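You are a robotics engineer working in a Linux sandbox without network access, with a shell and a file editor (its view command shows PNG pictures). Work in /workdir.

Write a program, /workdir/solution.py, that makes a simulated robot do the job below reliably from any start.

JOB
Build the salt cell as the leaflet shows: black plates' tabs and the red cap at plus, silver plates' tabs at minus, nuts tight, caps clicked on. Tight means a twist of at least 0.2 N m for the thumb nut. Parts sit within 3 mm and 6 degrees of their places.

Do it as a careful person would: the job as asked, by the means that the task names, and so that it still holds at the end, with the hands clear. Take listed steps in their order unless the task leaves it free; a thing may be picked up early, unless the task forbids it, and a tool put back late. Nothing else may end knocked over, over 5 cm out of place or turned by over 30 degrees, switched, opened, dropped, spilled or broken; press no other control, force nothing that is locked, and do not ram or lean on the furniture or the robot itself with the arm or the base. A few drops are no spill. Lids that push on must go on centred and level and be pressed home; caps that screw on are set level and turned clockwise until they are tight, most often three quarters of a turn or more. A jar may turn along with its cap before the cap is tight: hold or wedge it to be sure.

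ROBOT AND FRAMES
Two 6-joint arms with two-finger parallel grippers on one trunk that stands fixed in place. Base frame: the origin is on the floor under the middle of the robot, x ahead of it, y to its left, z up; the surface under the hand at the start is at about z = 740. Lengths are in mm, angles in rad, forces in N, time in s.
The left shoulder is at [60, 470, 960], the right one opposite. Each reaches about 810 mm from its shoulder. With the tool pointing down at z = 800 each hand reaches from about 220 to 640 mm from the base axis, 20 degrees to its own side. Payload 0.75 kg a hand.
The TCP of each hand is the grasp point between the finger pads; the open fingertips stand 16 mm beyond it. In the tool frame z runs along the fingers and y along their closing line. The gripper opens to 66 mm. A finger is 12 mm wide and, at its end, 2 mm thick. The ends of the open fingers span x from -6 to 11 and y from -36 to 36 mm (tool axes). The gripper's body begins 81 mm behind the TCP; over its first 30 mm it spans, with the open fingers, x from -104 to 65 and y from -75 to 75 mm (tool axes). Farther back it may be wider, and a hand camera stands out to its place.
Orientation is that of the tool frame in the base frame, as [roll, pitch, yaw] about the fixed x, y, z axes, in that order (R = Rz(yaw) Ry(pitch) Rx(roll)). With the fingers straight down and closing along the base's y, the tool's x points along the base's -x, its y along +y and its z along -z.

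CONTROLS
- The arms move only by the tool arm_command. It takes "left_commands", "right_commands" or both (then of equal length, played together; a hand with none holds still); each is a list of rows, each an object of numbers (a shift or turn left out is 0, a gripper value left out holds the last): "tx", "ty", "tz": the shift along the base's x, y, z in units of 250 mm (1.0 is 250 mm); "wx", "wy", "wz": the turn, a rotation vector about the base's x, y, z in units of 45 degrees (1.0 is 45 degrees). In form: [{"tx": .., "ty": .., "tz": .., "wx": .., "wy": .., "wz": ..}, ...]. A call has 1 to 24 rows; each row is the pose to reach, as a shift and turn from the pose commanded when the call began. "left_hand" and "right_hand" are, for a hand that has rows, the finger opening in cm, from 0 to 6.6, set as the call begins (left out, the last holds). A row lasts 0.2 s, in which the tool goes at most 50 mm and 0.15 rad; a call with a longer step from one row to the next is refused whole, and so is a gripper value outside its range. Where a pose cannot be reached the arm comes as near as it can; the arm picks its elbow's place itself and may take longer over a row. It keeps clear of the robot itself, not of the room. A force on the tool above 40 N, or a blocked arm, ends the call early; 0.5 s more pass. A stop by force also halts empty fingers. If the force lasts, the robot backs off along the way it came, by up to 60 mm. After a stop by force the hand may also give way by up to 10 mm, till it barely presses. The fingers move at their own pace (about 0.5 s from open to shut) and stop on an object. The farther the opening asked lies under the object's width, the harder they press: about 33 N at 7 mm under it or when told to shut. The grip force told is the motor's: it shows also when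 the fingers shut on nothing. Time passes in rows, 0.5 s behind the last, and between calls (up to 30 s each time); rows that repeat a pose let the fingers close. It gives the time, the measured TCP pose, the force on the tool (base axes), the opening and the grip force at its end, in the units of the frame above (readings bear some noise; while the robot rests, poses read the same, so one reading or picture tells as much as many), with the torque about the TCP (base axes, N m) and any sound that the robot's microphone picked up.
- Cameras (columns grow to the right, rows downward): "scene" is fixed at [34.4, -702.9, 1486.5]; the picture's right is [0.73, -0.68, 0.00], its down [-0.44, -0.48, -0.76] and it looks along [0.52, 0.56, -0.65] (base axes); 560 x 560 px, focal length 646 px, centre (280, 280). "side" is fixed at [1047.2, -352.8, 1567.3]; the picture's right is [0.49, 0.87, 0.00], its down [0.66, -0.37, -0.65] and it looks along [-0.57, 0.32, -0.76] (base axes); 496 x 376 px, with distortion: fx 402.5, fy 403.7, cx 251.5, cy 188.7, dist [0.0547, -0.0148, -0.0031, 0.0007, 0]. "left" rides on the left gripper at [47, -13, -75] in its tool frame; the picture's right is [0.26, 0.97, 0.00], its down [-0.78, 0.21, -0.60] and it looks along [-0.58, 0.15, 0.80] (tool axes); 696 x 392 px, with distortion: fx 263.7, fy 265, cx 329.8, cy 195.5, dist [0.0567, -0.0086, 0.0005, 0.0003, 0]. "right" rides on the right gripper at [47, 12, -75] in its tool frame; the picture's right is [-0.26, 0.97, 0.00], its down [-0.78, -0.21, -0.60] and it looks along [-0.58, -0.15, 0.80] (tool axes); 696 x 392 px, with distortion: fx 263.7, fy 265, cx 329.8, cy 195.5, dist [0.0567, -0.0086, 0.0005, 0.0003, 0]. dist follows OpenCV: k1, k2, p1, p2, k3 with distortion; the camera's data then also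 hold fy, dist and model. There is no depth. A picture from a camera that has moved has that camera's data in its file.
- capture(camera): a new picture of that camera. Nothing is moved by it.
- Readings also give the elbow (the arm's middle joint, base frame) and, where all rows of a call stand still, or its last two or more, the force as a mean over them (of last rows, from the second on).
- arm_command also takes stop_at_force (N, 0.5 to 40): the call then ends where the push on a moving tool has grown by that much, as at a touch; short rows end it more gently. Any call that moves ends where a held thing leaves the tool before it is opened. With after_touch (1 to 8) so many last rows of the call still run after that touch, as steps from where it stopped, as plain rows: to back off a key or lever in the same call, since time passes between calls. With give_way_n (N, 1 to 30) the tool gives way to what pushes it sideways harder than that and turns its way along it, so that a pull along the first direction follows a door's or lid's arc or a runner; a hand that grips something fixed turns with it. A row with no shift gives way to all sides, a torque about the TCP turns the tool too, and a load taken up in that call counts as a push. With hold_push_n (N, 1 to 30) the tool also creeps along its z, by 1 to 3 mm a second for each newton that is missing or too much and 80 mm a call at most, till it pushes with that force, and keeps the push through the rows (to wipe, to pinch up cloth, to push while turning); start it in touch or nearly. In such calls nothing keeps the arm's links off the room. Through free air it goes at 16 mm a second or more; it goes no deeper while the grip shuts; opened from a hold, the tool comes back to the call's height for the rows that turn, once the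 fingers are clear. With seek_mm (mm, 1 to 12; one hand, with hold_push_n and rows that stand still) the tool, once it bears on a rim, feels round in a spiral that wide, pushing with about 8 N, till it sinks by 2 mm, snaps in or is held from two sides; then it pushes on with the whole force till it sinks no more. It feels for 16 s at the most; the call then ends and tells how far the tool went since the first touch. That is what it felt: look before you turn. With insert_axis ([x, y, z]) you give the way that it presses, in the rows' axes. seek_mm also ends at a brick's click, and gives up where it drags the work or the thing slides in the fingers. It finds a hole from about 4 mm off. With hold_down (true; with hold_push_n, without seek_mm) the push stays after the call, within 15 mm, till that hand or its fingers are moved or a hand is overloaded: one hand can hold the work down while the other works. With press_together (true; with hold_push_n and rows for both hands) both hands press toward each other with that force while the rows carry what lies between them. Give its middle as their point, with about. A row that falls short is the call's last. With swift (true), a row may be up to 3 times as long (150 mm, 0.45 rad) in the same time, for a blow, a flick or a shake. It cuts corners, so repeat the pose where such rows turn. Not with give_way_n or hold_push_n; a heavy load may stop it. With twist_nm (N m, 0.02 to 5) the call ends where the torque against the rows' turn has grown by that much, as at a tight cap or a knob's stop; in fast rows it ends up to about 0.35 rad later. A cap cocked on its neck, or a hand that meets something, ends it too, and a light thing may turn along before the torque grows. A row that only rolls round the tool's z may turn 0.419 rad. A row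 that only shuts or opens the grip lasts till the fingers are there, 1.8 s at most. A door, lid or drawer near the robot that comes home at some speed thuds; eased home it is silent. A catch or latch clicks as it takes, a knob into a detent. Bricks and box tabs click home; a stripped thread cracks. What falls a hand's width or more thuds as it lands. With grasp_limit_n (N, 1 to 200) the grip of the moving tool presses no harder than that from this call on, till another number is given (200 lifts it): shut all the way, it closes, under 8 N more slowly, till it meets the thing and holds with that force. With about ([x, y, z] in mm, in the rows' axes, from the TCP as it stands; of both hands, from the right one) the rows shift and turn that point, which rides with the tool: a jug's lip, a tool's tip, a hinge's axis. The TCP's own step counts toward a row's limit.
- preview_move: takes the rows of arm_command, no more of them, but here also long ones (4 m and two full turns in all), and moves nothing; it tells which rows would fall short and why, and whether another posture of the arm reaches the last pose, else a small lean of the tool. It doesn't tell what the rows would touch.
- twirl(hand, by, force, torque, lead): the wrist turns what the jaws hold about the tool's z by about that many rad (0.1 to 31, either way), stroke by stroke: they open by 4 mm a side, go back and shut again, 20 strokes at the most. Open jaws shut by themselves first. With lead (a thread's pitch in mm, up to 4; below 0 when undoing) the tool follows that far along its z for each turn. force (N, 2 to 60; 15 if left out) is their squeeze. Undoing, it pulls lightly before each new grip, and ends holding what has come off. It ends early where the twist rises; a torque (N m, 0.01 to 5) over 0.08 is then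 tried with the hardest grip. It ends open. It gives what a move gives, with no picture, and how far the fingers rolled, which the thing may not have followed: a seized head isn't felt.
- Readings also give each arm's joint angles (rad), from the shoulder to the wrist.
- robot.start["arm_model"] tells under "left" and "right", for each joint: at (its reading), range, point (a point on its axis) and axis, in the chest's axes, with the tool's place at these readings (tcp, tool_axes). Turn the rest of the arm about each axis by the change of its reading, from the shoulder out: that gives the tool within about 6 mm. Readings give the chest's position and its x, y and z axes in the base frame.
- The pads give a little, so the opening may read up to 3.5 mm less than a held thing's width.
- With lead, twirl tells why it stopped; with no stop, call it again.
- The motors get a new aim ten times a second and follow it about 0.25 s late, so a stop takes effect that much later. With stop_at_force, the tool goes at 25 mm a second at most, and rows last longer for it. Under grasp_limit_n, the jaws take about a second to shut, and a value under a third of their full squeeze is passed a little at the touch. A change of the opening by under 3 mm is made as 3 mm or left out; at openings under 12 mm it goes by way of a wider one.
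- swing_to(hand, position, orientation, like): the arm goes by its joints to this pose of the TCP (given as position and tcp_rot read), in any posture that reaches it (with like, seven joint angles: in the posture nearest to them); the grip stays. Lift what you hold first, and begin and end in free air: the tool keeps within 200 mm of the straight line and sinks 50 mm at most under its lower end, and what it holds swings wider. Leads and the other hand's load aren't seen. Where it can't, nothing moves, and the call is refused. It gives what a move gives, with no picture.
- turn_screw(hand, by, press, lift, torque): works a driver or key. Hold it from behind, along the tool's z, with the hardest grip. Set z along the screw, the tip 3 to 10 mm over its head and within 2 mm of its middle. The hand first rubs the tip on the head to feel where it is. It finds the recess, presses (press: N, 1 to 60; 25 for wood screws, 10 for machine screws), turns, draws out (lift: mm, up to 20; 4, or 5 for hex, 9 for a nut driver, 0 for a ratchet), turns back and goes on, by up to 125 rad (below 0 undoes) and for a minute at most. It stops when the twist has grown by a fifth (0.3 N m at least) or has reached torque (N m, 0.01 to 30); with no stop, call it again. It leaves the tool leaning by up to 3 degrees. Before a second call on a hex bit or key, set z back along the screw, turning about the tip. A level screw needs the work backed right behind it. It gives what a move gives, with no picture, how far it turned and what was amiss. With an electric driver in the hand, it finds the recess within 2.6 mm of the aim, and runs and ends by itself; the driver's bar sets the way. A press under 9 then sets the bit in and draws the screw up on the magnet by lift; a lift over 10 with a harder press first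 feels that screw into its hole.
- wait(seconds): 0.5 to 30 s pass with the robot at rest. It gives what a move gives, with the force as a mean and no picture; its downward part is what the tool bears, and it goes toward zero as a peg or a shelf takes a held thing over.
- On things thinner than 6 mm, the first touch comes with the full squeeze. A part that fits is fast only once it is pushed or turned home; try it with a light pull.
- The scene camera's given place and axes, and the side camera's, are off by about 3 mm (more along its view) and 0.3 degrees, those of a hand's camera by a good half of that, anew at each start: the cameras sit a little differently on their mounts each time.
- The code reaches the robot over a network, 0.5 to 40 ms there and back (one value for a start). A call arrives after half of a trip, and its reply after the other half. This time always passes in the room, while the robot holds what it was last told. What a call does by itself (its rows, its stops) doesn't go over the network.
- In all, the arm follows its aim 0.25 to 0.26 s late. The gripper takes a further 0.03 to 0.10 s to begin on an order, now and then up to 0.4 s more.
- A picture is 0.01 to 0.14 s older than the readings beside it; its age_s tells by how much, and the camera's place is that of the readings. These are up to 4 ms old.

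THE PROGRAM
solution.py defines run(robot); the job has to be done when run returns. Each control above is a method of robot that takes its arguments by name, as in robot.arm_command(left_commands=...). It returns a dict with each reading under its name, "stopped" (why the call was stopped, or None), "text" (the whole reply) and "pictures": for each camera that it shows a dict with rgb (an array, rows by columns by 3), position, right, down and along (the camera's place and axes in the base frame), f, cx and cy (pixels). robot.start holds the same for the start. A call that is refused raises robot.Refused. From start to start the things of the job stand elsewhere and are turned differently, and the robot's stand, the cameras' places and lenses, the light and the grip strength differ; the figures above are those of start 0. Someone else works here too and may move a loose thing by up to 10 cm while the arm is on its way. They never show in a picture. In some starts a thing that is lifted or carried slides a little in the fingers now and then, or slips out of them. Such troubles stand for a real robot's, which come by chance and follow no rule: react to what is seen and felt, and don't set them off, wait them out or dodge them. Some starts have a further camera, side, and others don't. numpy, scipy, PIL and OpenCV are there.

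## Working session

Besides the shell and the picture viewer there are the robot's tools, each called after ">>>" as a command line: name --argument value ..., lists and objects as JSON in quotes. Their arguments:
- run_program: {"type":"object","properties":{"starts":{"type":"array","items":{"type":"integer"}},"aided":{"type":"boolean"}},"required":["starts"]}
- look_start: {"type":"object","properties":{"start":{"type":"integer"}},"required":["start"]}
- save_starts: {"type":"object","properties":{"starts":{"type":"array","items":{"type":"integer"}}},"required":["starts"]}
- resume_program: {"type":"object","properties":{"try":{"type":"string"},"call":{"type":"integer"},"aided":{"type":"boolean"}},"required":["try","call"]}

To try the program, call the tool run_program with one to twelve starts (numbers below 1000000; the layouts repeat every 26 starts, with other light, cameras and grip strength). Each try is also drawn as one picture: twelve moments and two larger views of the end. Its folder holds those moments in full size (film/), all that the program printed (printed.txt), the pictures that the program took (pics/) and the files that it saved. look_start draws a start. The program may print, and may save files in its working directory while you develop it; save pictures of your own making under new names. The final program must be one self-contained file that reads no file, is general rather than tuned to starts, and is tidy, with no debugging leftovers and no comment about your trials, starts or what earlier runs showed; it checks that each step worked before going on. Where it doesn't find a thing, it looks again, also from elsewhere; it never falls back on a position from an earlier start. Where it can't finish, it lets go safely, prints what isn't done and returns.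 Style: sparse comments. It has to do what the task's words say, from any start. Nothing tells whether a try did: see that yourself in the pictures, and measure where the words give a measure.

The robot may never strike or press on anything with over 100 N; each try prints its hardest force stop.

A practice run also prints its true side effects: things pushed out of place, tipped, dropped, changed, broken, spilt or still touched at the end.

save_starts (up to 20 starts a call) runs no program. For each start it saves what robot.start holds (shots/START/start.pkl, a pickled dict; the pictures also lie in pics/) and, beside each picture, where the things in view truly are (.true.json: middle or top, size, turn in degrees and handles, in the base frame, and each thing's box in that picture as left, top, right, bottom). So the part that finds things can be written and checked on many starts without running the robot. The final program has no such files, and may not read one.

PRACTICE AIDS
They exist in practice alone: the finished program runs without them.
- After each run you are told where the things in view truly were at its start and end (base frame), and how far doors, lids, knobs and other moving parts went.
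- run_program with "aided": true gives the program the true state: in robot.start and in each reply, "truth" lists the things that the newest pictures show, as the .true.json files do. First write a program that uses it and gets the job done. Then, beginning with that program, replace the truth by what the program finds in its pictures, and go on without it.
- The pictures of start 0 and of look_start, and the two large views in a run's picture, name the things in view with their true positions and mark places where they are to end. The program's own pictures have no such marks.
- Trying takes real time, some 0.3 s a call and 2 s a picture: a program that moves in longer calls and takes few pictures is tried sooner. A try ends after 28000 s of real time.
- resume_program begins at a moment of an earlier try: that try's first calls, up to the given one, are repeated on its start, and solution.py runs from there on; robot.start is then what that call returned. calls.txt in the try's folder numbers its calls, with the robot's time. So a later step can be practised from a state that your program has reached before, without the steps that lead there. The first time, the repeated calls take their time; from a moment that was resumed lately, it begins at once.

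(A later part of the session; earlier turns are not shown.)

>>> run_program --starts '[52,53,55,56,57,59,60,63,65,70,73,75]' --aided true

```text
start 52: the program ran to its end; ended at 811 s after 443 calls; force stops 0; side effects: none; picture: runs/044_start52/film.png
truly, at the start (base frame, mm): anode plate middle [658.0, 278.0, 755.0], turned 163.0 degrees; spacer ring middle [442.0, 304.0, 744.0], turned -94.0 degrees; spacer ring middle [468.0, -301.0, 744.0], turned 27.0 degrees; cathode plate middle [588.0, -279.0, 755.0], turned -172.0 degrees; spacer ring middle [323.0, -66.0, 744.0], turned 165.0 degrees; spacer ring middle [652.0, -59.0, 744.0], turned 40.0 degrees; anode plate middle [634.0, 201.0, 755.0], turned 163.0 degrees; spacer ring middle [562.0, 433.0, 744.0], turned 125.0 degrees; spacer ring middle [362.0, -323.0, 744.0], turned 5.0 degrees; cathode plate middle [599.0, -358.0, 755.0], turned -172.0 degrees; spacer ring middle [463.0, 146.0, 744.0], turned -97.0 degrees; spacer ring middle [359.0, -393.0, 744.0], turned 49.0 degrees; anode plate middle [611.0, 125.0, 755.0], turned 163.0 degrees; clamp bar middle [600.0, -439.0, 758.0], turned 8.0 degrees; thumb nut middle [425.0, -116.0, 747.0], turned -53.0 degrees; thumb nut middle [445.0, -197.0, 747.0], turned 143.0 degrees
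truly, at the end (base frame, mm): anode plate middle [550.0, -87.0, 777.0], turned -90.0 degrees; spacer ring middle [442.0, 304.0, 744.0], turned -94.0 degrees; spacer ring middle [468.0, -301.0, 744.0], turned 27.0 degrees; cathode plate middle [551.0, -87.0, 771.0], turned -90.0 degrees; spacer ring middle [323.0, -66.0, 744.0], turned 165.0 degrees; spacer ring middle [652.0, -59.0, 744.0], turned 40.0 degrees; anode plate middle [551.0, -87.0, 773.0], turned -91.0 degrees; spacer ring middle [562.0, 433.0, 744.0], turned 125.0 degrees; spacer ring middle [362.0, -323.0, 744.0], turned 5.0 degrees; cathode plate middle [550.0, -88.0, 775.0], turned -90.0 degrees; spacer ring middle [463.0, 146.0, 744.0], turned -97.0 degrees; spacer ring middle [359.0, -393.0, 744.0], turned 49.0 degrees; anode plate middle [550.0, -88.0, 769.0], turned -90.0 degrees; clamp bar middle [550.0, -99.0, 782.0], turned 90.0 degrees; thumb nut middle [425.0, -116.0, 747.0], turned -53.0 degrees; thumb nut middle [445.0, -197.0, 747.0], turned 143.0 degrees
38 TROUBLE the bar slipped out of the fingers
101 TROUBLE the silver plate slipped out of the fingers
157 TROUBLE the hand does not get down to the silver plate
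162 TROUBLE the hand does not get down to the silver plate
167 TROUBLE the hand does not get down to the silver plate
172 TROUBLE the hand does not get down to the silver plate
177 TROUBLE the hand does not get down to the silver plate
182 TROUBLE the hand does not get down to the silver plate
192 TROUBLE the bar slipped out of the fingers
213 TROUBLE the silver plate was missed
  STOP 244 stopped in row 5 (right hand): the held thing left the tool; the commanded pose is now the measured one
244 TROUBLE the silver plate slipped out of the fingers
   309 heard thud
311 TROUBLE the black plate slipped out of the fingers
356 TROUBLE the silver plate slipped out of the fingers
391 TROUBLE the black plate slipped out of the fingers
real 1040 cpu 122 pics 126

start 53: the program ran to its end; ended at 636 s after 344 calls; force stops 0; side effects: none; picture: runs/044_start53/film.png
truly, at the start (base frame, mm): anode plate middle [610.0, 369.0, 755.0], turned -150.0 degrees; spacer ring middle [467.0, 43.0, 744.0], turned -86.0 degrees; spacer ring middle [433.0, -441.0, 744.0], turned -8.0 degrees; cathode plate middle [631.0, -220.0, 755.0], turned 180.0 degrees; spacer ring middle [354.0, 89.0, 744.0], turned -83.0 degrees; spacer ring middle [383.0, -47.0, 744.0], turned 24.0 degrees; anode plate middle [650.0, 300.0, 755.0], turned -150.0 degrees; spacer ring middle [357.0, 202.0, 744.0], turned 12.0 degrees; spacer ring middle [505.0, -369.0, 744.0], turned -164.0 degrees; cathode plate middle [631.0, -300.0, 755.0], turned 180.0 degrees; spacer ring middle [487.0, 207.0, 744.0], turned -178.0 degrees; spacer ring middle [460.0, -124.0, 744.0], turned -111.0 degrees; anode plate middle [691.0, 231.0, 755.0], turned -150.0 degrees; clamp bar middle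 [620.0, -380.0, 758.0], turned 0.0 degrees; thumb nut middle [385.0, -1.0, 747.0], turned -56.0 degrees; thumb nut middle [435.0, -35.0, 747.0], turned 47.0 degrees
truly, at the end (base frame, mm): anode plate middle [601.0, -38.0, 777.0], turned -90.0 degrees; spacer ring middle [467.0, 43.0, 744.0], turned -86.0 degrees; spacer ring middle [433.0, -441.0, 744.0], turned -8.0 degrees; cathode plate middle [601.0, -38.0, 775.0], turned -90.0 degrees; spacer ring middle [351.0, 88.0, 744.0], turned -81.0 degrees; spacer ring middle [383.0, -47.0, 744.0], turned 24.0 degrees; anode plate middle [601.0, -38.0, 773.0], turned -90.0 degrees; spacer ring middle [357.0, 202.0, 744.0], turned 12.0 degrees; spacer ring middle [505.0, -369.0, 744.0], turned -164.0 degrees; cathode plate middle [600.0, -39.0, 771.0], turned -90.0 degrees; spacer ring middle [487.0, 207.0, 744.0], turned -178.0 degrees; spacer ring middle [460.0, -124.0, 744.0], turned -111.0 degrees; anode plate middle [600.0, -38.0, 769.0], turned -90.0 degrees; clamp bar middle [601.0, -49.0, 782.0], turned 90.0 degrees; thumb nut middle [385.0, -1.0, 747.0], turned -56.0 degrees; thumb nut middle [435.0, -35.0, 747.0], turned 47.0 degrees
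68 TROUBLE the bar slipped out of the fingers
128 TROUBLE the bar slipped out of the fingers
182 TROUBLE the black plate slipped out of the fingers
   233 heard thud
235 TROUBLE the silver plate slipped out of the fingers
284 TROUBLE the black plate slipped out of the fingers
324 TROUBLE the bar slipped out of the fingers
real 880 cpu 91 pics 93

start 55: the program ran to its end; ended at 632 s after 350 calls; force stops 0; side effects: none; picture: runs/044_start55/film.png
truly, at the start (base frame, mm): anode plate middle [488.0, 277.0, 755.0], turned -178.0 degrees; spacer ring middle [349.0, 96.0, 744.0], turned 113.0 degrees; spacer ring middle [484.0, -299.0, 744.0], turned 81.0 degrees; cathode plate middle [595.0, -354.0, 755.0], turned -176.0 degrees; spacer ring middle [411.0, -91.0, 744.0], turned 107.0 degrees; spacer ring middle [454.0, -384.0, 744.0], turned 138.0 degrees; anode plate middle [491.0, 197.0, 755.0], turned -178.0 degrees; spacer ring middle [618.0, 96.0, 744.0], turned -90.0 degrees; spacer ring middle [632.0, -157.0, 744.0], turned 120.0 degrees; cathode plate middle [600.0, -434.0, 755.0], turned -176.0 degrees; spacer ring middle [651.0, -112.0, 744.0], turned -40.0 degrees; spacer ring middle [275.0, -324.0, 744.0], turned 117.0 degrees; anode plate middle [494.0, 117.0, 755.0], turned -178.0 degrees; clamp bar middle [594.0, -515.0, 758.0], turned 4.0 degrees; thumb nut middle [452.0, -180.0, 747.0], turned 120.0 degrees; thumb nut middle [424.0, -270.0, 747.0], turned -108.0 degrees
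truly, at the end (base frame, mm): anode plate middle [550.0, -139.0, 777.0], turned -90.0 degrees; spacer ring middle [349.0, 96.0, 744.0], turned 113.0 degrees; spacer ring middle [484.0, -299.0, 744.0], turned 81.0 degrees; cathode plate middle [551.0, -138.0, 771.0], turned -90.0 degrees; spacer ring middle [411.0, -91.0, 744.0], turned 107.0 degrees; spacer ring middle [454.0, -384.0, 744.0], turned 138.0 degrees; anode plate middle [551.0, -138.0, 773.0], turned -90.0 degrees; spacer ring middle [618.0, 96.0, 744.0], turned -90.0 degrees; spacer ring middle [632.0, -157.0, 744.0], turned 120.0 degrees; cathode plate middle [551.0, -138.0, 775.0], turned -90.0 degrees; spacer ring middle [651.0, -112.0, 744.0], turned -40.0 degrees; spacer ring middle [275.0, -324.0, 744.0], turned 117.0 degrees; anode plate middle [550.0, -138.0, 769.0], turned -90.0 degrees; clamp bar middle [551.0, -149.0, 782.0], turned 90.0 degrees; thumb nut middle [452.0, -180.0, 747.0], turned 120.0 degrees; thumb nut middle [424.0, -270.0, 747.0], turned -108.0 degrees
   61 heard thud
63 TROUBLE the bar slipped out of the fingers
123 TROUBLE the silver plate slipped out of the fingers
134 TROUBLE the silver plate slipped out of the fingers
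211 TROUBLE the silver plate slipped out of the fingers
222 TROUBLE the silver plate slipped out of the fingers
263 TROUBLE the black plate slipped out of the fingers
304 TROUBLE the bar slipped out of the fingers
316 TROUBLE the bar slipped out of the fingers
real 848 cpu 82 pics 93

start 56: the program ran to its end; ended at 550 s after 295 calls; force stops 0; side effects: none; picture: runs/044_start56/film.png
truly, at the start (base frame, mm): anode plate middle [627.0, 291.0, 755.0], turned 179.0 degrees; spacer ring middle [497.0, 37.0, 744.0], turned -76.0 degrees; spacer ring middle [698.0, -153.0, 744.0], turned 101.0 degrees; cathode plate middle [562.0, -351.0, 755.0], turned 166.0 degrees; spacer ring middle [421.0, 145.0, 744.0], turned -67.0 degrees; spacer ring middle [413.0, -198.0, 744.0], turned -134.0 degrees; anode plate middle [625.0, 211.0, 755.0], turned 179.0 degrees; spacer ring middle [364.0, 44.0, 744.0], turned -59.0 degrees; spacer ring middle [323.0, -435.0, 744.0], turned 77.0 degrees; cathode plate middle [542.0, -428.0, 755.0], turned 166.0 degrees; spacer ring middle [409.0, 203.0, 744.0], turned -42.0 degrees; spacer ring middle [371.0, -230.0, 744.0], turned 3.0 degrees; anode plate middle [624.0, 131.0, 755.0], turned 179.0 degrees; clamp bar middle [511.0, -503.0, 758.0], turned -14.0 degrees; thumb nut middle [439.0, -29.0, 747.0], turned -167.0 degrees; thumb nut middle [428.0, -129.0, 747.0], turned 9.0 degrees
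truly, at the end (base frame, mm): anode plate middle [549.0, -139.0, 777.0], turned -90.0 degrees; spacer ring middle [497.0, 37.0, 744.0], turned -76.0 degrees; spacer ring middle [698.0, -153.0, 744.0], turned 101.0 degrees; cathode plate middle [549.0, -138.0, 771.0], turned -90.0 degrees; spacer ring middle [421.0, 145.0, 744.0], turned -67.0 degrees; spacer ring middle [413.0, -198.0, 744.0], turned -134.0 degrees; anode plate middle [548.0, -138.0, 773.0], turned -90.0 degrees; spacer ring middle [413.0, 81.0, 744.0], turned -48.0 degrees; spacer ring middle [323.0, -435.0, 744.0], turned 77.0 degrees; cathode plate middle [548.0, -139.0, 775.0], turned -90.0 degrees; spacer ring middle [409.0, 203.0, 744.0], turned -42.0 degrees; spacer ring middle [371.0, -230.0, 744.0], turned 3.0 degrees; anode plate middle [548.0, -139.0, 769.0], turned -90.0 degrees; clamp bar middle [549.0, -149.0, 782.0], turned 90.0 degrees; thumb nut middle [439.0, -29.0, 747.0], turned -167.0 degrees; thumb nut middle [428.0, -129.0, 747.0], turned 9.0 degrees
76 TROUBLE the black plate slipped out of the fingers
105 TROUBLE the silver plate slipped out of the fingers
117 TROUBLE the silver plate slipped out of the fingers
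178 TROUBLE the bar slipped out of the fingers
189 TROUBLE the bar slipped out of the fingers
275 TROUBLE the bar slipped out of the fingers
real 766 cpu 68 pics 75

start 57: the program ran to its end; ended at 604 s after 336 calls; force stops 0; side effects: none; picture: runs/044_start57/film.png
truly, at the start (base frame, mm): anode plate middle [521.0, 333.0, 755.0], turned 163.0 degrees; spacer ring middle [445.0, -263.0, 744.0], turned 65.0 degrees; spacer ring middle [407.0, -346.0, 744.0], turned -14.0 degrees; cathode plate middle [615.0, -276.0, 755.0], turned 178.0 degrees; spacer ring middle [342.0, 247.0, 744.0], turned 145.0 degrees; spacer ring middle [369.0, -260.0, 744.0], turned 16.0 degrees; anode plate middle [498.0, 257.0, 755.0], turned 163.0 degrees; spacer ring middle [622.0, 178.0, 744.0], turned -78.0 degrees; spacer ring middle [431.0, -421.0, 744.0], turned 174.0 degrees; cathode plate middle [612.0, -356.0, 755.0], turned 178.0 degrees; spacer ring middle [351.0, 10.0, 744.0], turned 166.0 degrees; spacer ring middle [457.0, -184.0, 744.0], turned -2.0 degrees; anode plate middle [475.0, 180.0, 755.0], turned 163.0 degrees; clamp bar middle [598.0, -436.0, 758.0], turned -2.0 degrees; thumb nut middle [408.0, -101.0, 747.0], turned -46.0 degrees; thumb nut middle [301.0, -213.0, 747.0], turned 17.0 degrees
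truly, at the end (base frame, mm): anode plate middle [550.0, -87.0, 777.0], turned -90.0 degrees; spacer ring middle [445.0, -263.0, 744.0], turned 65.0 degrees; spacer ring middle [407.0, -346.0, 744.0], turned -14.0 degrees; cathode plate middle [550.0, -88.0, 775.0], turned -89.0 degrees; spacer ring middle [342.0, 247.0, 744.0], turned 145.0 degrees; spacer ring middle [369.0, -260.0, 744.0], turned 16.0 degrees; anode plate middle [550.0, -88.0, 773.0], turned -90.0 degrees; spacer ring middle [622.0, 178.0, 744.0], turned -78.0 degrees; spacer ring middle [431.0, -421.0, 744.0], turned 174.0 degrees; cathode plate middle [550.0, -88.0, 771.0], turned -90.0 degrees; spacer ring middle [359.0, 60.0, 744.0], turned 170.0 degrees; spacer ring middle [457.0, -184.0, 744.0], turned -2.0 degrees; anode plate middle [549.0, -88.0, 769.0], turned -90.0 degrees; clamp bar middle [549.0, -98.0, 782.0], turned 90.0 degrees; thumb nut middle [408.0, -101.0, 747.0], turned -46.0 degrees; thumb nut middle [301.0, -213.0, 747.0], turned 17.0 degrees
37 TROUBLE the bar slipped out of the fingers
95 TROUBLE the silver plate slipped out of the fingers
106 TROUBLE the silver plate slipped out of the fingers
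137 TROUBLE the black plate slipped out of the fingers
   191 heard thud
193 TROUBLE the silver plate slipped out of the fingers
204 TROUBLE the silver plate slipped out of the fingers
246 TROUBLE the bar slipped out of the fingers
251 TROUBLE the black cap is not where it was
304 TROUBLE the bar slipped out of the fingers
311 TROUBLE row 2 steps farther than a row can; nothing moved
real 833 cpu 65 pics 85

start 59: the program ran to its end; ended at 621 s after 348 calls; force stops 0; side effects: none; picture: runs/044_start59/film.png
truly, at the start (base frame, mm): anode plate middle [590.0, 226.0, 755.0], turned -174.0 degrees; spacer ring middle [375.0, -15.0, 744.0], turned 43.0 degrees; spacer ring middle [580.0, -508.0, 744.0], turned 58.0 degrees; cathode plate middle [695.0, -354.0, 755.0], turned -169.0 degrees; spacer ring middle [478.0, 100.0, 744.0], turned 4.0 degrees; spacer ring middle [434.0, -501.0, 744.0], turned 39.0 degrees; anode plate middle [598.0, 146.0, 755.0], turned -174.0 degrees; spacer ring middle [379.0, 215.0, 744.0], turned 123.0 degrees; spacer ring middle [349.0, -106.0, 744.0], turned 163.0 degrees; cathode plate middle [711.0, -432.0, 755.0], turned -169.0 degrees; spacer ring middle [359.0, 90.0, 744.0], turned -49.0 degrees; spacer ring middle [439.0, -188.0, 744.0], turned -49.0 degrees; anode plate middle [607.0, 67.0, 755.0], turned -174.0 degrees; clamp bar middle [716.0, -513.0, 758.0], turned 11.0 degrees; thumb nut middle [343.0, -215.0, 747.0], turned -107.0 degrees; thumb nut middle [399.0, -336.0, 747.0], turned -29.0 degrees
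truly, at the end (base frame, mm): anode plate middle [550.0, -188.0, 777.0], turned -90.0 degrees; spacer ring middle [375.0, -15.0, 744.0], turned 43.0 degrees; spacer ring middle [580.0, -508.0, 744.0], turned 58.0 degrees; cathode plate middle [550.0, -188.0, 771.0], turned -91.0 degrees; spacer ring middle [478.0, 100.0, 744.0], turned 4.0 degrees; spacer ring middle [434.0, -501.0, 744.0], turned 39.0 degrees; anode plate middle [550.0, -188.0, 773.0], turned -90.0 degrees; spacer ring middle [379.0, 215.0, 744.0], turned 123.0 degrees; spacer ring middle [349.0, -106.0, 744.0], turned 163.0 degrees; cathode plate middle [549.0, -188.0, 775.0], turned -90.0 degrees; spacer ring middle [359.0, 90.0, 744.0], turned -49.0 degrees; spacer ring middle [439.0, -188.0, 744.0], turned -49.0 degrees; anode plate middle [549.0, -188.0, 769.0], turned -90.0 degrees; clamp bar middle [549.0, -199.0, 782.0], turned -90.0 degrees; thumb nut middle [343.0, -215.0, 747.0], turned -107.0 degrees; thumb nut middle [399.0, -336.0, 747.0], turned -29.0 degrees
60 TROUBLE the black plate slipped out of the fingers
115 TROUBLE the silver plate slipped out of the fingers
   129 heard thud
131 TROUBLE the silver plate slipped out of the fingers
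  STOP 174 stopped in row 8 (left hand): the held thing left the tool; the commanded pose is now the measured one
174 TROUBLE the black plate slipped out of the fingers
185 TROUBLE the black plate slipped out of the fingers
228 TROUBLE the silver plate slipped out of the fingers
   237 heard thud
239 TROUBLE the silver plate slipped out of the fingers
299 TROUBLE the bar slipped out of the fingers
312 TROUBLE the bar slipped out of the fingers
328 TROUBLE the bar is not where it was
real 831 cpu 66 pics 87

start 60: the program ran to its end; ended at 711 s after 392 calls; force stops 0; side effects: none; picture: runs/044_start60/film.png
truly, at the start (base frame, mm): anode plate middle [662.0, 304.0, 755.0], turned 169.0 degrees; spacer ring middle [446.0, 279.0, 744.0], turned -170.0 degrees; spacer ring middle [399.0, -202.0, 744.0], turned 156.0 degrees; cathode plate middle [577.0, -295.0, 755.0], turned -180.0 degrees; spacer ring middle [395.0, 218.0, 744.0], turned 75.0 degrees; spacer ring middle [357.0, -24.0, 744.0], turned -125.0 degrees; anode plate middle [647.0, 225.0, 755.0], turned 169.0 degrees; spacer ring middle [464.0, -75.0, 744.0], turned -164.0 degrees; spacer ring middle [402.0, -415.0, 744.0], turned 164.0 degrees; cathode plate middle [577.0, -375.0, 755.0], turned -180.0 degrees; spacer ring middle [461.0, 367.0, 744.0], turned -133.0 degrees; spacer ring middle [356.0, -356.0, 744.0], turned 78.0 degrees; anode plate middle [631.0, 147.0, 755.0], turned 169.0 degrees; clamp bar middle [566.0, -455.0, 758.0], turned 0.0 degrees; thumb nut middle [385.0, 20.0, 747.0], turned -9.0 degrees; thumb nut middle [432.0, -268.0, 747.0], turned 124.0 degrees
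truly, at the end (base frame, mm): anode plate middle [550.0, -88.0, 773.0], turned -90.0 degrees; spacer ring middle [446.0, 279.0, 744.0], turned -170.0 degrees; spacer ring middle [399.0, -202.0, 744.0], turned 156.0 degrees; cathode plate middle [549.0, -88.0, 771.0], turned -90.0 degrees; spacer ring middle [395.0, 218.0, 744.0], turned 75.0 degrees; spacer ring middle [357.0, -24.0, 744.0], turned -125.0 degrees; anode plate middle [549.0, -88.0, 777.0], turned -90.0 degrees; spacer ring middle [464.0, -75.0, 744.0], turned -164.0 degrees; spacer ring middle [402.0, -415.0, 744.0], turned 164.0 degrees; cathode plate middle [549.0, -89.0, 775.0], turned -90.0 degrees; spacer ring middle [461.0, 367.0, 744.0], turned -133.0 degrees; spacer ring middle [356.0, -356.0, 744.0], turned 78.0 degrees; anode plate middle [550.0, -90.0, 769.0], turned -90.0 degrees; clamp bar middle [550.0, -99.0, 782.0], turned 90.0 degrees; thumb nut middle [385.0, 20.0, 747.0], turned -9.0 degrees; thumb nut middle [432.0, -268.0, 747.0], turned 124.0 degrees
   41 heard thud
43 TROUBLE the bar slipped out of the fingers
102 TROUBLE the silver plate slipped out of the fingers
113 TROUBLE the silver plate slipped out of the fingers
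148 TROUBLE the black plate slipped out of the fingers
178 TROUBLE the hand does not get down to the black plate
183 TROUBLE the hand does not get down to the black plate
   224 heard thud
226 TROUBLE the silver plate slipped out of the fingers
245 TROUBLE row 3 steps farther than a row can; nothing moved
327 TROUBLE the black plate slipped out of the fingers
355 TROUBLE row 3 steps farther than a row can; nothing moved
370 TROUBLE the bar slipped out of the fingers
real 950 cpu 108 pics 113

start 63: the program ran to its end; ended at 918 s after 480 calls; force stops 0; side effects: none; picture: runs/044_start63/film.png
truly, at the start (base frame, mm): anode plate middle [559.0, 236.0, 755.0], turned 177.0 degrees; spacer ring middle [660.0, -203.0, 744.0], turned 85.0 degrees; spacer ring middle [416.0, 43.0, 744.0], turned 60.0 degrees; cathode plate middle [557.0, -399.0, 755.0], turned 166.0 degrees; spacer ring middle [262.0, -57.0, 744.0], turned -122.0 degrees; spacer ring middle [397.0, -175.0, 744.0], turned 123.0 degrees; anode plate middle [555.0, 156.0, 755.0], turned 177.0 degrees; spacer ring middle [371.0, 49.0, 744.0], turned -147.0 degrees; spacer ring middle [439.0, -208.0, 744.0], turned -19.0 degrees; cathode plate middle [537.0, -477.0, 755.0], turned 166.0 degrees; spacer ring middle [331.0, -127.0, 744.0], turned 60.0 degrees; spacer ring middle [400.0, -123.0, 744.0], turned -86.0 degrees; anode plate middle [551.0, 76.0, 755.0], turned 177.0 degrees; clamp bar middle [507.0, -552.0, 758.0], turned -14.0 degrees; thumb nut middle [338.0, -48.0, 747.0], turned 162.0 degrees; thumb nut middle [338.0, -210.0, 747.0], turned -15.0 degrees
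truly, at the end (base frame, mm): anode plate middle [549.0, -188.0, 773.0], turned -90.0 degrees; spacer ring middle [660.0, -203.0, 744.0], turned 85.0 degrees; spacer ring middle [416.0, 43.0, 744.0], turned 60.0 degrees; cathode plate middle [548.0, -189.0, 775.0], turned -90.0 degrees; spacer ring middle [262.0, -57.0, 744.0], turned -122.0 degrees; spacer ring middle [397.0, -175.0, 744.0], turned 123.0 degrees; anode plate middle [549.0, -188.0, 777.0], turned -90.0 degrees; spacer ring middle [371.0, 49.0, 744.0], turned -147.0 degrees; spacer ring middle [439.0, -208.0, 744.0], turned -19.0 degrees; cathode plate middle [550.0, -188.0, 771.0], turned -90.0 degrees; spacer ring middle [331.0, -127.0, 744.0], turned 60.0 degrees; spacer ring middle [400.0, -123.0, 744.0], turned -86.0 degrees; anode plate middle [549.0, -188.0, 769.0], turned -90.0 degrees; clamp bar middle [549.0, -200.0, 782.0], turned -91.0 degrees; thumb nut middle [338.0, -48.0, 747.0], turned 162.0 degrees; thumb nut middle [338.0, -210.0, 747.0], turned -15.0 degrees
   116 heard thud
118 TROUBLE the silver plate slipped out of the fingers
150 TROUBLE the hand does not get down to the silver plate
159 TROUBLE the silver plate slipped out of the fingers
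214 TROUBLE the black plate slipped out of the fingers
243 TROUBLE the hand does not get down to the black plate
248 TROUBLE the hand does not get down to the black plate
280 TROUBLE the silver plate is not where it was
367 TROUBLE no black plate is to be found
420 TROUBLE the black plate slipped out of the fingers
460 TROUBLE the bar slipped out of the fingers
real 1191 cpu 177 pics 163

start 65: the program ran to its end; ended at 630 s after 357 calls; force stops 0; side effects: none; picture: runs/044_start65/film.png
truly, at the start (base frame, mm): anode plate middle [599.0, 352.0, 755.0], turned -180.0 degrees; spacer ring middle [591.0, 96.0, 744.0], turned 139.0 degrees; spacer ring middle [536.0, 104.0, 744.0], turned -119.0 degrees; cathode plate middle [509.0, -314.0, 755.0], turned 172.0 degrees; spacer ring middle [365.0, -26.0, 744.0], turned -17.0 degrees; spacer ring middle [459.0, -25.0, 744.0], turned -150.0 degrees; anode plate middle [599.0, 272.0, 755.0], turned -180.0 degrees; spacer ring middle [641.0, 115.0, 744.0], turned 28.0 degrees; spacer ring middle [345.0, -292.0, 744.0], turned -115.0 degrees; cathode plate middle [497.0, -393.0, 755.0], turned 172.0 degrees; spacer ring middle [440.0, 397.0, 744.0], turned -90.0 degrees; spacer ring middle [317.0, -142.0, 744.0], turned 14.0 degrees; anode plate middle [600.0, 192.0, 755.0], turned -180.0 degrees; clamp bar middle [475.0, -471.0, 758.0], turned -8.0 degrees; thumb nut middle [407.0, 22.0, 747.0], turned 24.0 degrees; thumb nut middle [424.0, -191.0, 747.0], turned 45.0 degrees
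truly, at the end (base frame, mm): anode plate middle [551.0, -88.0, 777.0], turned -89.0 degrees; spacer ring middle [591.0, 96.0, 744.0], turned 139.0 degrees; spacer ring middle [536.0, 104.0, 744.0], turned -119.0 degrees; cathode plate middle [550.0, -88.0, 771.0], turned -89.0 degrees; spacer ring middle [395.0, -16.0, 744.0], turned -57.0 degrees; spacer ring middle [459.0, -25.0, 744.0], turned -150.0 degrees; anode plate middle [550.0, -88.0, 773.0], turned -90.0 degrees; spacer ring middle [641.0, 115.0, 744.0], turned 28.0 degrees; spacer ring middle [345.0, -292.0, 744.0], turned -115.0 degrees; cathode plate middle [550.0, -88.0, 775.0], turned -89.0 degrees; spacer ring middle [440.0, 397.0, 744.0], turned -90.0 degrees; spacer ring middle [319.0, -141.0, 744.0], turned 15.0 degrees; anode plate middle [550.0, -88.0, 769.0], turned -89.0 degrees; clamp bar middle [551.0, -99.0, 782.0], turned 91.0 degrees; thumb nut middle [464.0, 10.0, 747.0], turned 24.0 degrees; thumb nut middle [370.0, -221.0, 747.0], turned 69.0 degrees
39 TROUBLE the bar slipped out of the fingers
97 TROUBLE the silver plate slipped out of the fingers
  STOP 126 stopped in row 5 (left hand): the held thing left the tool; the commanded pose is now the measured one
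126 TROUBLE the black plate slipped out of the fingers
211 TROUBLE the silver plate slipped out of the fingers
223 TROUBLE the silver plate slipped out of the fingers
280 TROUBLE the black plate slipped out of the fingers
323 TROUBLE the bar slipped out of the fingers
334 TROUBLE the bar slipped out of the fingers
real 873 cpu 66 pics 90

start 70: the program ran to its end; ended at 521 s after 297 calls; force stops 0; side effects: none; picture: runs/044_start70/film.png
truly, at the start (base frame, mm): anode plate middle [645.0, 339.0, 755.0], turned 166.0 degrees; spacer ring middle [502.0, 397.0, 744.0], turned -103.0 degrees; spacer ring middle [451.0, -7.0, 744.0], turned -86.0 degrees; cathode plate middle [627.0, -292.0, 755.0], turned 177.0 degrees; spacer ring middle [413.0, 186.0, 744.0], turned -26.0 degrees; spacer ring middle [445.0, -166.0, 744.0], turned 170.0 degrees; anode plate middle [627.0, 261.0, 755.0], turned 166.0 degrees; spacer ring middle [336.0, -41.0, 744.0], turned 46.0 degrees; spacer ring middle [556.0, -539.0, 744.0], turned -66.0 degrees; cathode plate middle [622.0, -372.0, 755.0], turned 177.0 degrees; spacer ring middle [449.0, 81.0, 744.0], turned -141.0 degrees; spacer ring middle [442.0, -363.0, 744.0], turned 67.0 degrees; anode plate middle [608.0, 183.0, 755.0], turned 166.0 degrees; clamp bar middle [607.0, -451.0, 758.0], turned -3.0 degrees; thumb nut middle [445.0, -106.0, 747.0], turned 110.0 degrees; thumb nut middle [356.0, -208.0, 747.0], turned -93.0 degrees
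truly, at the end (base frame, mm): anode plate middle [550.0, -88.0, 777.0], turned -89.0 degrees; spacer ring middle [502.0, 397.0, 744.0], turned -103.0 degrees; spacer ring middle [451.0, -7.0, 744.0], turned -86.0 degrees; cathode plate middle [550.0, -88.0, 771.0], turned -90.0 degrees; spacer ring middle [413.0, 186.0, 744.0], turned -26.0 degrees; spacer ring middle [445.0, -166.0, 744.0], turned 170.0 degrees; anode plate middle [550.0, -88.0, 773.0], turned -90.0 degrees; spacer ring middle [336.0, -41.0, 744.0], turned 46.0 degrees; spacer ring middle [556.0, -539.0, 744.0], turned -66.0 degrees; cathode plate middle [551.0, -89.0, 775.0], turned -90.0 degrees; spacer ring middle [449.0, 81.0, 744.0], turned -141.0 degrees; spacer ring middle [442.0, -363.0, 744.0], turned 67.0 degrees; anode plate middle [550.0, -88.0, 769.0], turned -90.0 degrees; clamp bar middle [551.0, -100.0, 782.0], turned 90.0 degrees; thumb nut middle [445.0, -106.0, 747.0], turned 110.0 degrees; thumb nut middle [356.0, -208.0, 747.0], turned -93.0 degrees
79 TROUBLE the silver plate slipped out of the fingers
95 TROUBLE the silver plate slipped out of the fingers
134 TROUBLE row 4 steps farther than a row can; nothing moved
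222 TROUBLE the black plate slipped out of the fingers
262 TROUBLE the bar slipped out of the fingers
274 TROUBLE the bar slipped out of the fingers
real 767 cpu 64 pics 78

start 73: the program ran to its end; ended at 786 s after 421 calls; force stops 0; side effects: none; picture: runs/044_start73/film.png
truly, at the start (base frame, mm): anode plate middle [600.0, 255.0, 755.0], turned 179.0 degrees; spacer ring middle [654.0, -141.0, 744.0], turned 19.0 degrees; spacer ring middle [352.0, -294.0, 744.0], turned -133.0 degrees; cathode plate middle [593.0, -336.0, 755.0], turned 178.0 degrees; spacer ring middle [370.0, 198.0, 744.0], turned 149.0 degrees; spacer ring middle [686.0, -207.0, 744.0], turned 15.0 degrees; anode plate middle [598.0, 175.0, 755.0], turned 179.0 degrees; spacer ring middle [463.0, 139.0, 744.0], turned -80.0 degrees; spacer ring middle [393.0, -314.0, 744.0], turned 81.0 degrees; cathode plate middle [591.0, -416.0, 755.0], turned 178.0 degrees; spacer ring middle [608.0, 353.0, 744.0], turned 97.0 degrees; spacer ring middle [734.0, -497.0, 744.0], turned 103.0 degrees; anode plate middle [596.0, 95.0, 755.0], turned 179.0 degrees; clamp bar middle [578.0, -496.0, 758.0], turned -2.0 degrees; thumb nut middle [424.0, -110.0, 747.0], turned 72.0 degrees; thumb nut middle [417.0, -207.0, 747.0], turned -159.0 degrees
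truly, at the end (base frame, mm): anode plate middle [551.0, -138.0, 777.0], turned -89.0 degrees; spacer ring middle [654.0, -141.0, 744.0], turned 19.0 degrees; spacer ring middle [352.0, -294.0, 744.0], turned -133.0 degrees; cathode plate middle [551.0, -138.0, 775.0], turned -90.0 degrees; spacer ring middle [370.0, 198.0, 744.0], turned 149.0 degrees; spacer ring middle [686.0, -207.0, 744.0], turned 15.0 degrees; anode plate middle [550.0, -138.0, 773.0], turned -89.0 degrees; spacer ring middle [463.0, 139.0, 744.0], turned -80.0 degrees; spacer ring middle [393.0, -314.0, 744.0], turned 81.0 degrees; cathode plate middle [550.0, -160.0, 771.0], turned 90.0 degrees; spacer ring middle [608.0, 353.0, 744.0], turned 97.0 degrees; spacer ring middle [734.0, -497.0, 744.0], turned 103.0 degrees; anode plate middle [550.0, -139.0, 769.0], turned -90.0 degrees; clamp bar middle [551.0, -149.0, 782.0], turned 91.0 degrees; thumb nut middle [424.0, -110.0, 747.0], turned 72.0 degrees; thumb nut middle [281.0, -224.0, 747.0], turned 141.0 degrees
38 TROUBLE the bar slipped out of the fingers
96 TROUBLE the silver plate slipped out of the fingers
126 TROUBLE the hand does not get down to the silver plate
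132 TROUBLE the hand does not get down to the silver plate
138 TROUBLE the hand does not get down to the silver plate
155 TROUBLE the hand does not get down to the silver plate
  STOP 173 stopped in row 14 (right hand): the held thing left the tool; the commanded pose is now the measured one
173 TROUBLE the silver plate slipped out of the fingers
189 TROUBLE the silver plate slipped out of the fingers
   242 heard thud
244 TROUBLE the black plate slipped out of the fingers
283 TROUBLE row 2 steps farther than a row can; nothing moved
299 TROUBLE the silver plate slipped out of the fingers
342 TROUBLE the black plate slipped out of the fingers
384 TROUBLE the bar slipped out of the fingers
396 TROUBLE the bar slipped out of the fingers
real 1019 cpu 107 pics 112

start 75: the program ran to its end; ended at 850 s after 448 calls; force stops 0; side effects: none; picture: runs/044_start75/film.png
truly, at the start (base frame, mm): anode plate middle [509.0, 320.0, 755.0], turned -176.0 degrees; spacer ring middle [748.0, 291.0, 744.0], turned 155.0 degrees; spacer ring middle [642.0, -191.0, 744.0], turned 104.0 degrees; cathode plate middle [695.0, -295.0, 755.0], turned 151.0 degrees; spacer ring middle [346.0, 247.0, 744.0], turned 115.0 degrees; spacer ring middle [417.0, -193.0, 744.0], turned -165.0 degrees; anode plate middle [514.0, 240.0, 755.0], turned -176.0 degrees; spacer ring middle [416.0, 3.0, 744.0], turned -42.0 degrees; spacer ring middle [497.0, -449.0, 744.0], turned 167.0 degrees; cathode plate middle [657.0, -365.0, 755.0], turned 151.0 degrees; spacer ring middle [361.0, 134.0, 744.0], turned -71.0 degrees; spacer ring middle [457.0, -238.0, 744.0], turned 162.0 degrees; anode plate middle [520.0, 161.0, 755.0], turned -176.0 degrees; clamp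 bar middle [609.0, -430.0, 758.0], turned -29.0 degrees; thumb nut middle [466.0, -122.0, 747.0], turned 33.0 degrees; thumb nut middle [310.0, -123.0, 747.0], turned -56.0 degrees
truly, at the end (base frame, mm): anode plate middle [549.0, -88.0, 777.0], turned -90.0 degrees; spacer ring middle [748.0, 291.0, 744.0], turned 155.0 degrees; spacer ring middle [642.0, -191.0, 744.0], turned 104.0 degrees; cathode plate middle [549.0, -88.0, 771.0], turned -90.0 degrees; spacer ring middle [346.0, 247.0, 744.0], turned 115.0 degrees; spacer ring middle [417.0, -193.0, 744.0], turned -165.0 degrees; anode plate middle [549.0, -89.0, 773.0], turned -90.0 degrees; spacer ring middle [431.0, -3.0, 744.0], turned -28.0 degrees; spacer ring middle [496.0, -450.0, 744.0], turned 168.0 degrees; cathode plate middle [550.0, -88.0, 775.0], turned -90.0 degrees; spacer ring middle [361.0, 134.0, 744.0], turned -71.0 degrees; spacer ring middle [457.0, -238.0, 744.0], turned 162.0 degrees; anode plate middle [549.0, -89.0, 769.0], turned -90.0 degrees; clamp bar middle [549.0, -99.0, 782.0], turned 90.0 degrees; thumb nut middle [466.0, -122.0, 747.0], turned 33.0 degrees; thumb nut middle [310.0, -123.0, 747.0], turned -56.0 degrees
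35 TROUBLE the bar slipped out of the fingers
  STOP 72 stopped in row 13 (right hand): the held thing left the tool; the commanded pose is now the measured one
72 TROUBLE the black plate slipped out of the fingers
83 TROUBLE the black plate was missed
  STOP 114 stopped in row 10 (right hand): the held thing left the tool; the commanded pose is now the measured one
117 TROUBLE the silver plate slipped out of the fingers
   126 heard thud
128 TROUBLE the silver plate slipped out of the fingers
215 TROUBLE the silver plate slipped out of the fingers
230 TROUBLE the silver plate slipped out of the fingers
  STOP 251 stopped in row 5 (right hand): the held thing left the tool; the commanded pose is now the measured one
251 TROUBLE the silver plate slipped out of the fingers
261 TROUBLE the silver plate was missed
  STOP 269 stopped in row 3 (left hand): the held thing left the tool; the commanded pose is now the measured one
269 TROUBLE the silver plate slipped out of the fingers
327 TROUBLE the black plate slipped out of the fingers
  STOP 347 stopped in row 5 (right hand): the held thing left the tool; the commanded pose is now the measured one
347 TROUBLE the black plate slipped out of the fingers
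  STOP 358 stopped in row 10 (right hand): the held thing left the tool; the commanded pose is now the measured one
358 TROUBLE the black plate slipped out of the fingers
392 TROUBLE the bar is not where it was
405 TROUBLE the bar slipped out of the fingers
416 TROUBLE the bar slipped out of the fingers
real 1091 cpu 128 pics 112
```

```bash
cd /workdir/dev; ls; wc -l src/*; cat mk.sh
```

```text
an2.py
an3.py
an4.py
an5.py
an6.py
an7.py
an8.py
an9.py
ba0.pkl
ba0.py
ba1.pkl
ba1.py
ba2.py
cells.pkl
det.pkl
devlib.py
devrun.py
e1.py
e2.py
e3.py
e4.py
e5.py
e6.py
e7.py
e8.py
e9.py
ed1.py
eng.py
fail10.pkl
fail22.pkl
hid.py
hid2.py
hp.py
kin0.py
lay.py
mk.sh
n1.py
nl.py
nl2.py
o0.txt
o22.txt
off.py
old
p1.py
p10.py
p11.py
p12.py
p13.py
p2.py
p3.py
p4.py
p5.py
p6.py
p7.py
p8.py
p9.py
pall.sh
pnp0.py
res.npy
rg.py
rg2.py
rough.py
rp.py
s1.pkl
s1.py
s10.py
s11.py
s12.py
s2.pkl
s2.py
s3.py
s4.py
s5.py
s6.py
s7.py
s8.py
s9.py
src
src_037
src_038
src_040
t1.py
t10.py
t11.py
t12.py
t13.py
t14.py
t15.py
t16.py
t2.py
t3.py
t4.py
t5.py
t6.py
t7.py
t8.py
t9.py
t9r.py
tile.py
tl.py
u.py
x1.py
x10.py
x11.py
x12.py
x13.py
x14.py
x15.py
x16.py
x17.py
x18.py
x2.py
x3.py
x4.py
x5.py
x6.py
x7.py
x8.py
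x9.py
xf.py
xh.py
xh2.py
xlib.py
xn.py
xp.py
   94 src/a_geo.py
  183 src/b_shape.py
  229 src/c_view.py
  119 src/d_world.py
  209 src/e_arm.py
  190 src/e_arm2.py
  244 src/f_find.py
  140 src/g_plan.py
  253 src/h_task.py
  279 src/i_build.py
 1940 total
#!/bin/sh
cd /workdir/dev; cat src/*.py devlib.py devrun.py "$@" > /workdir/solution.py; python -m py_compile /workdir/solution.py
```

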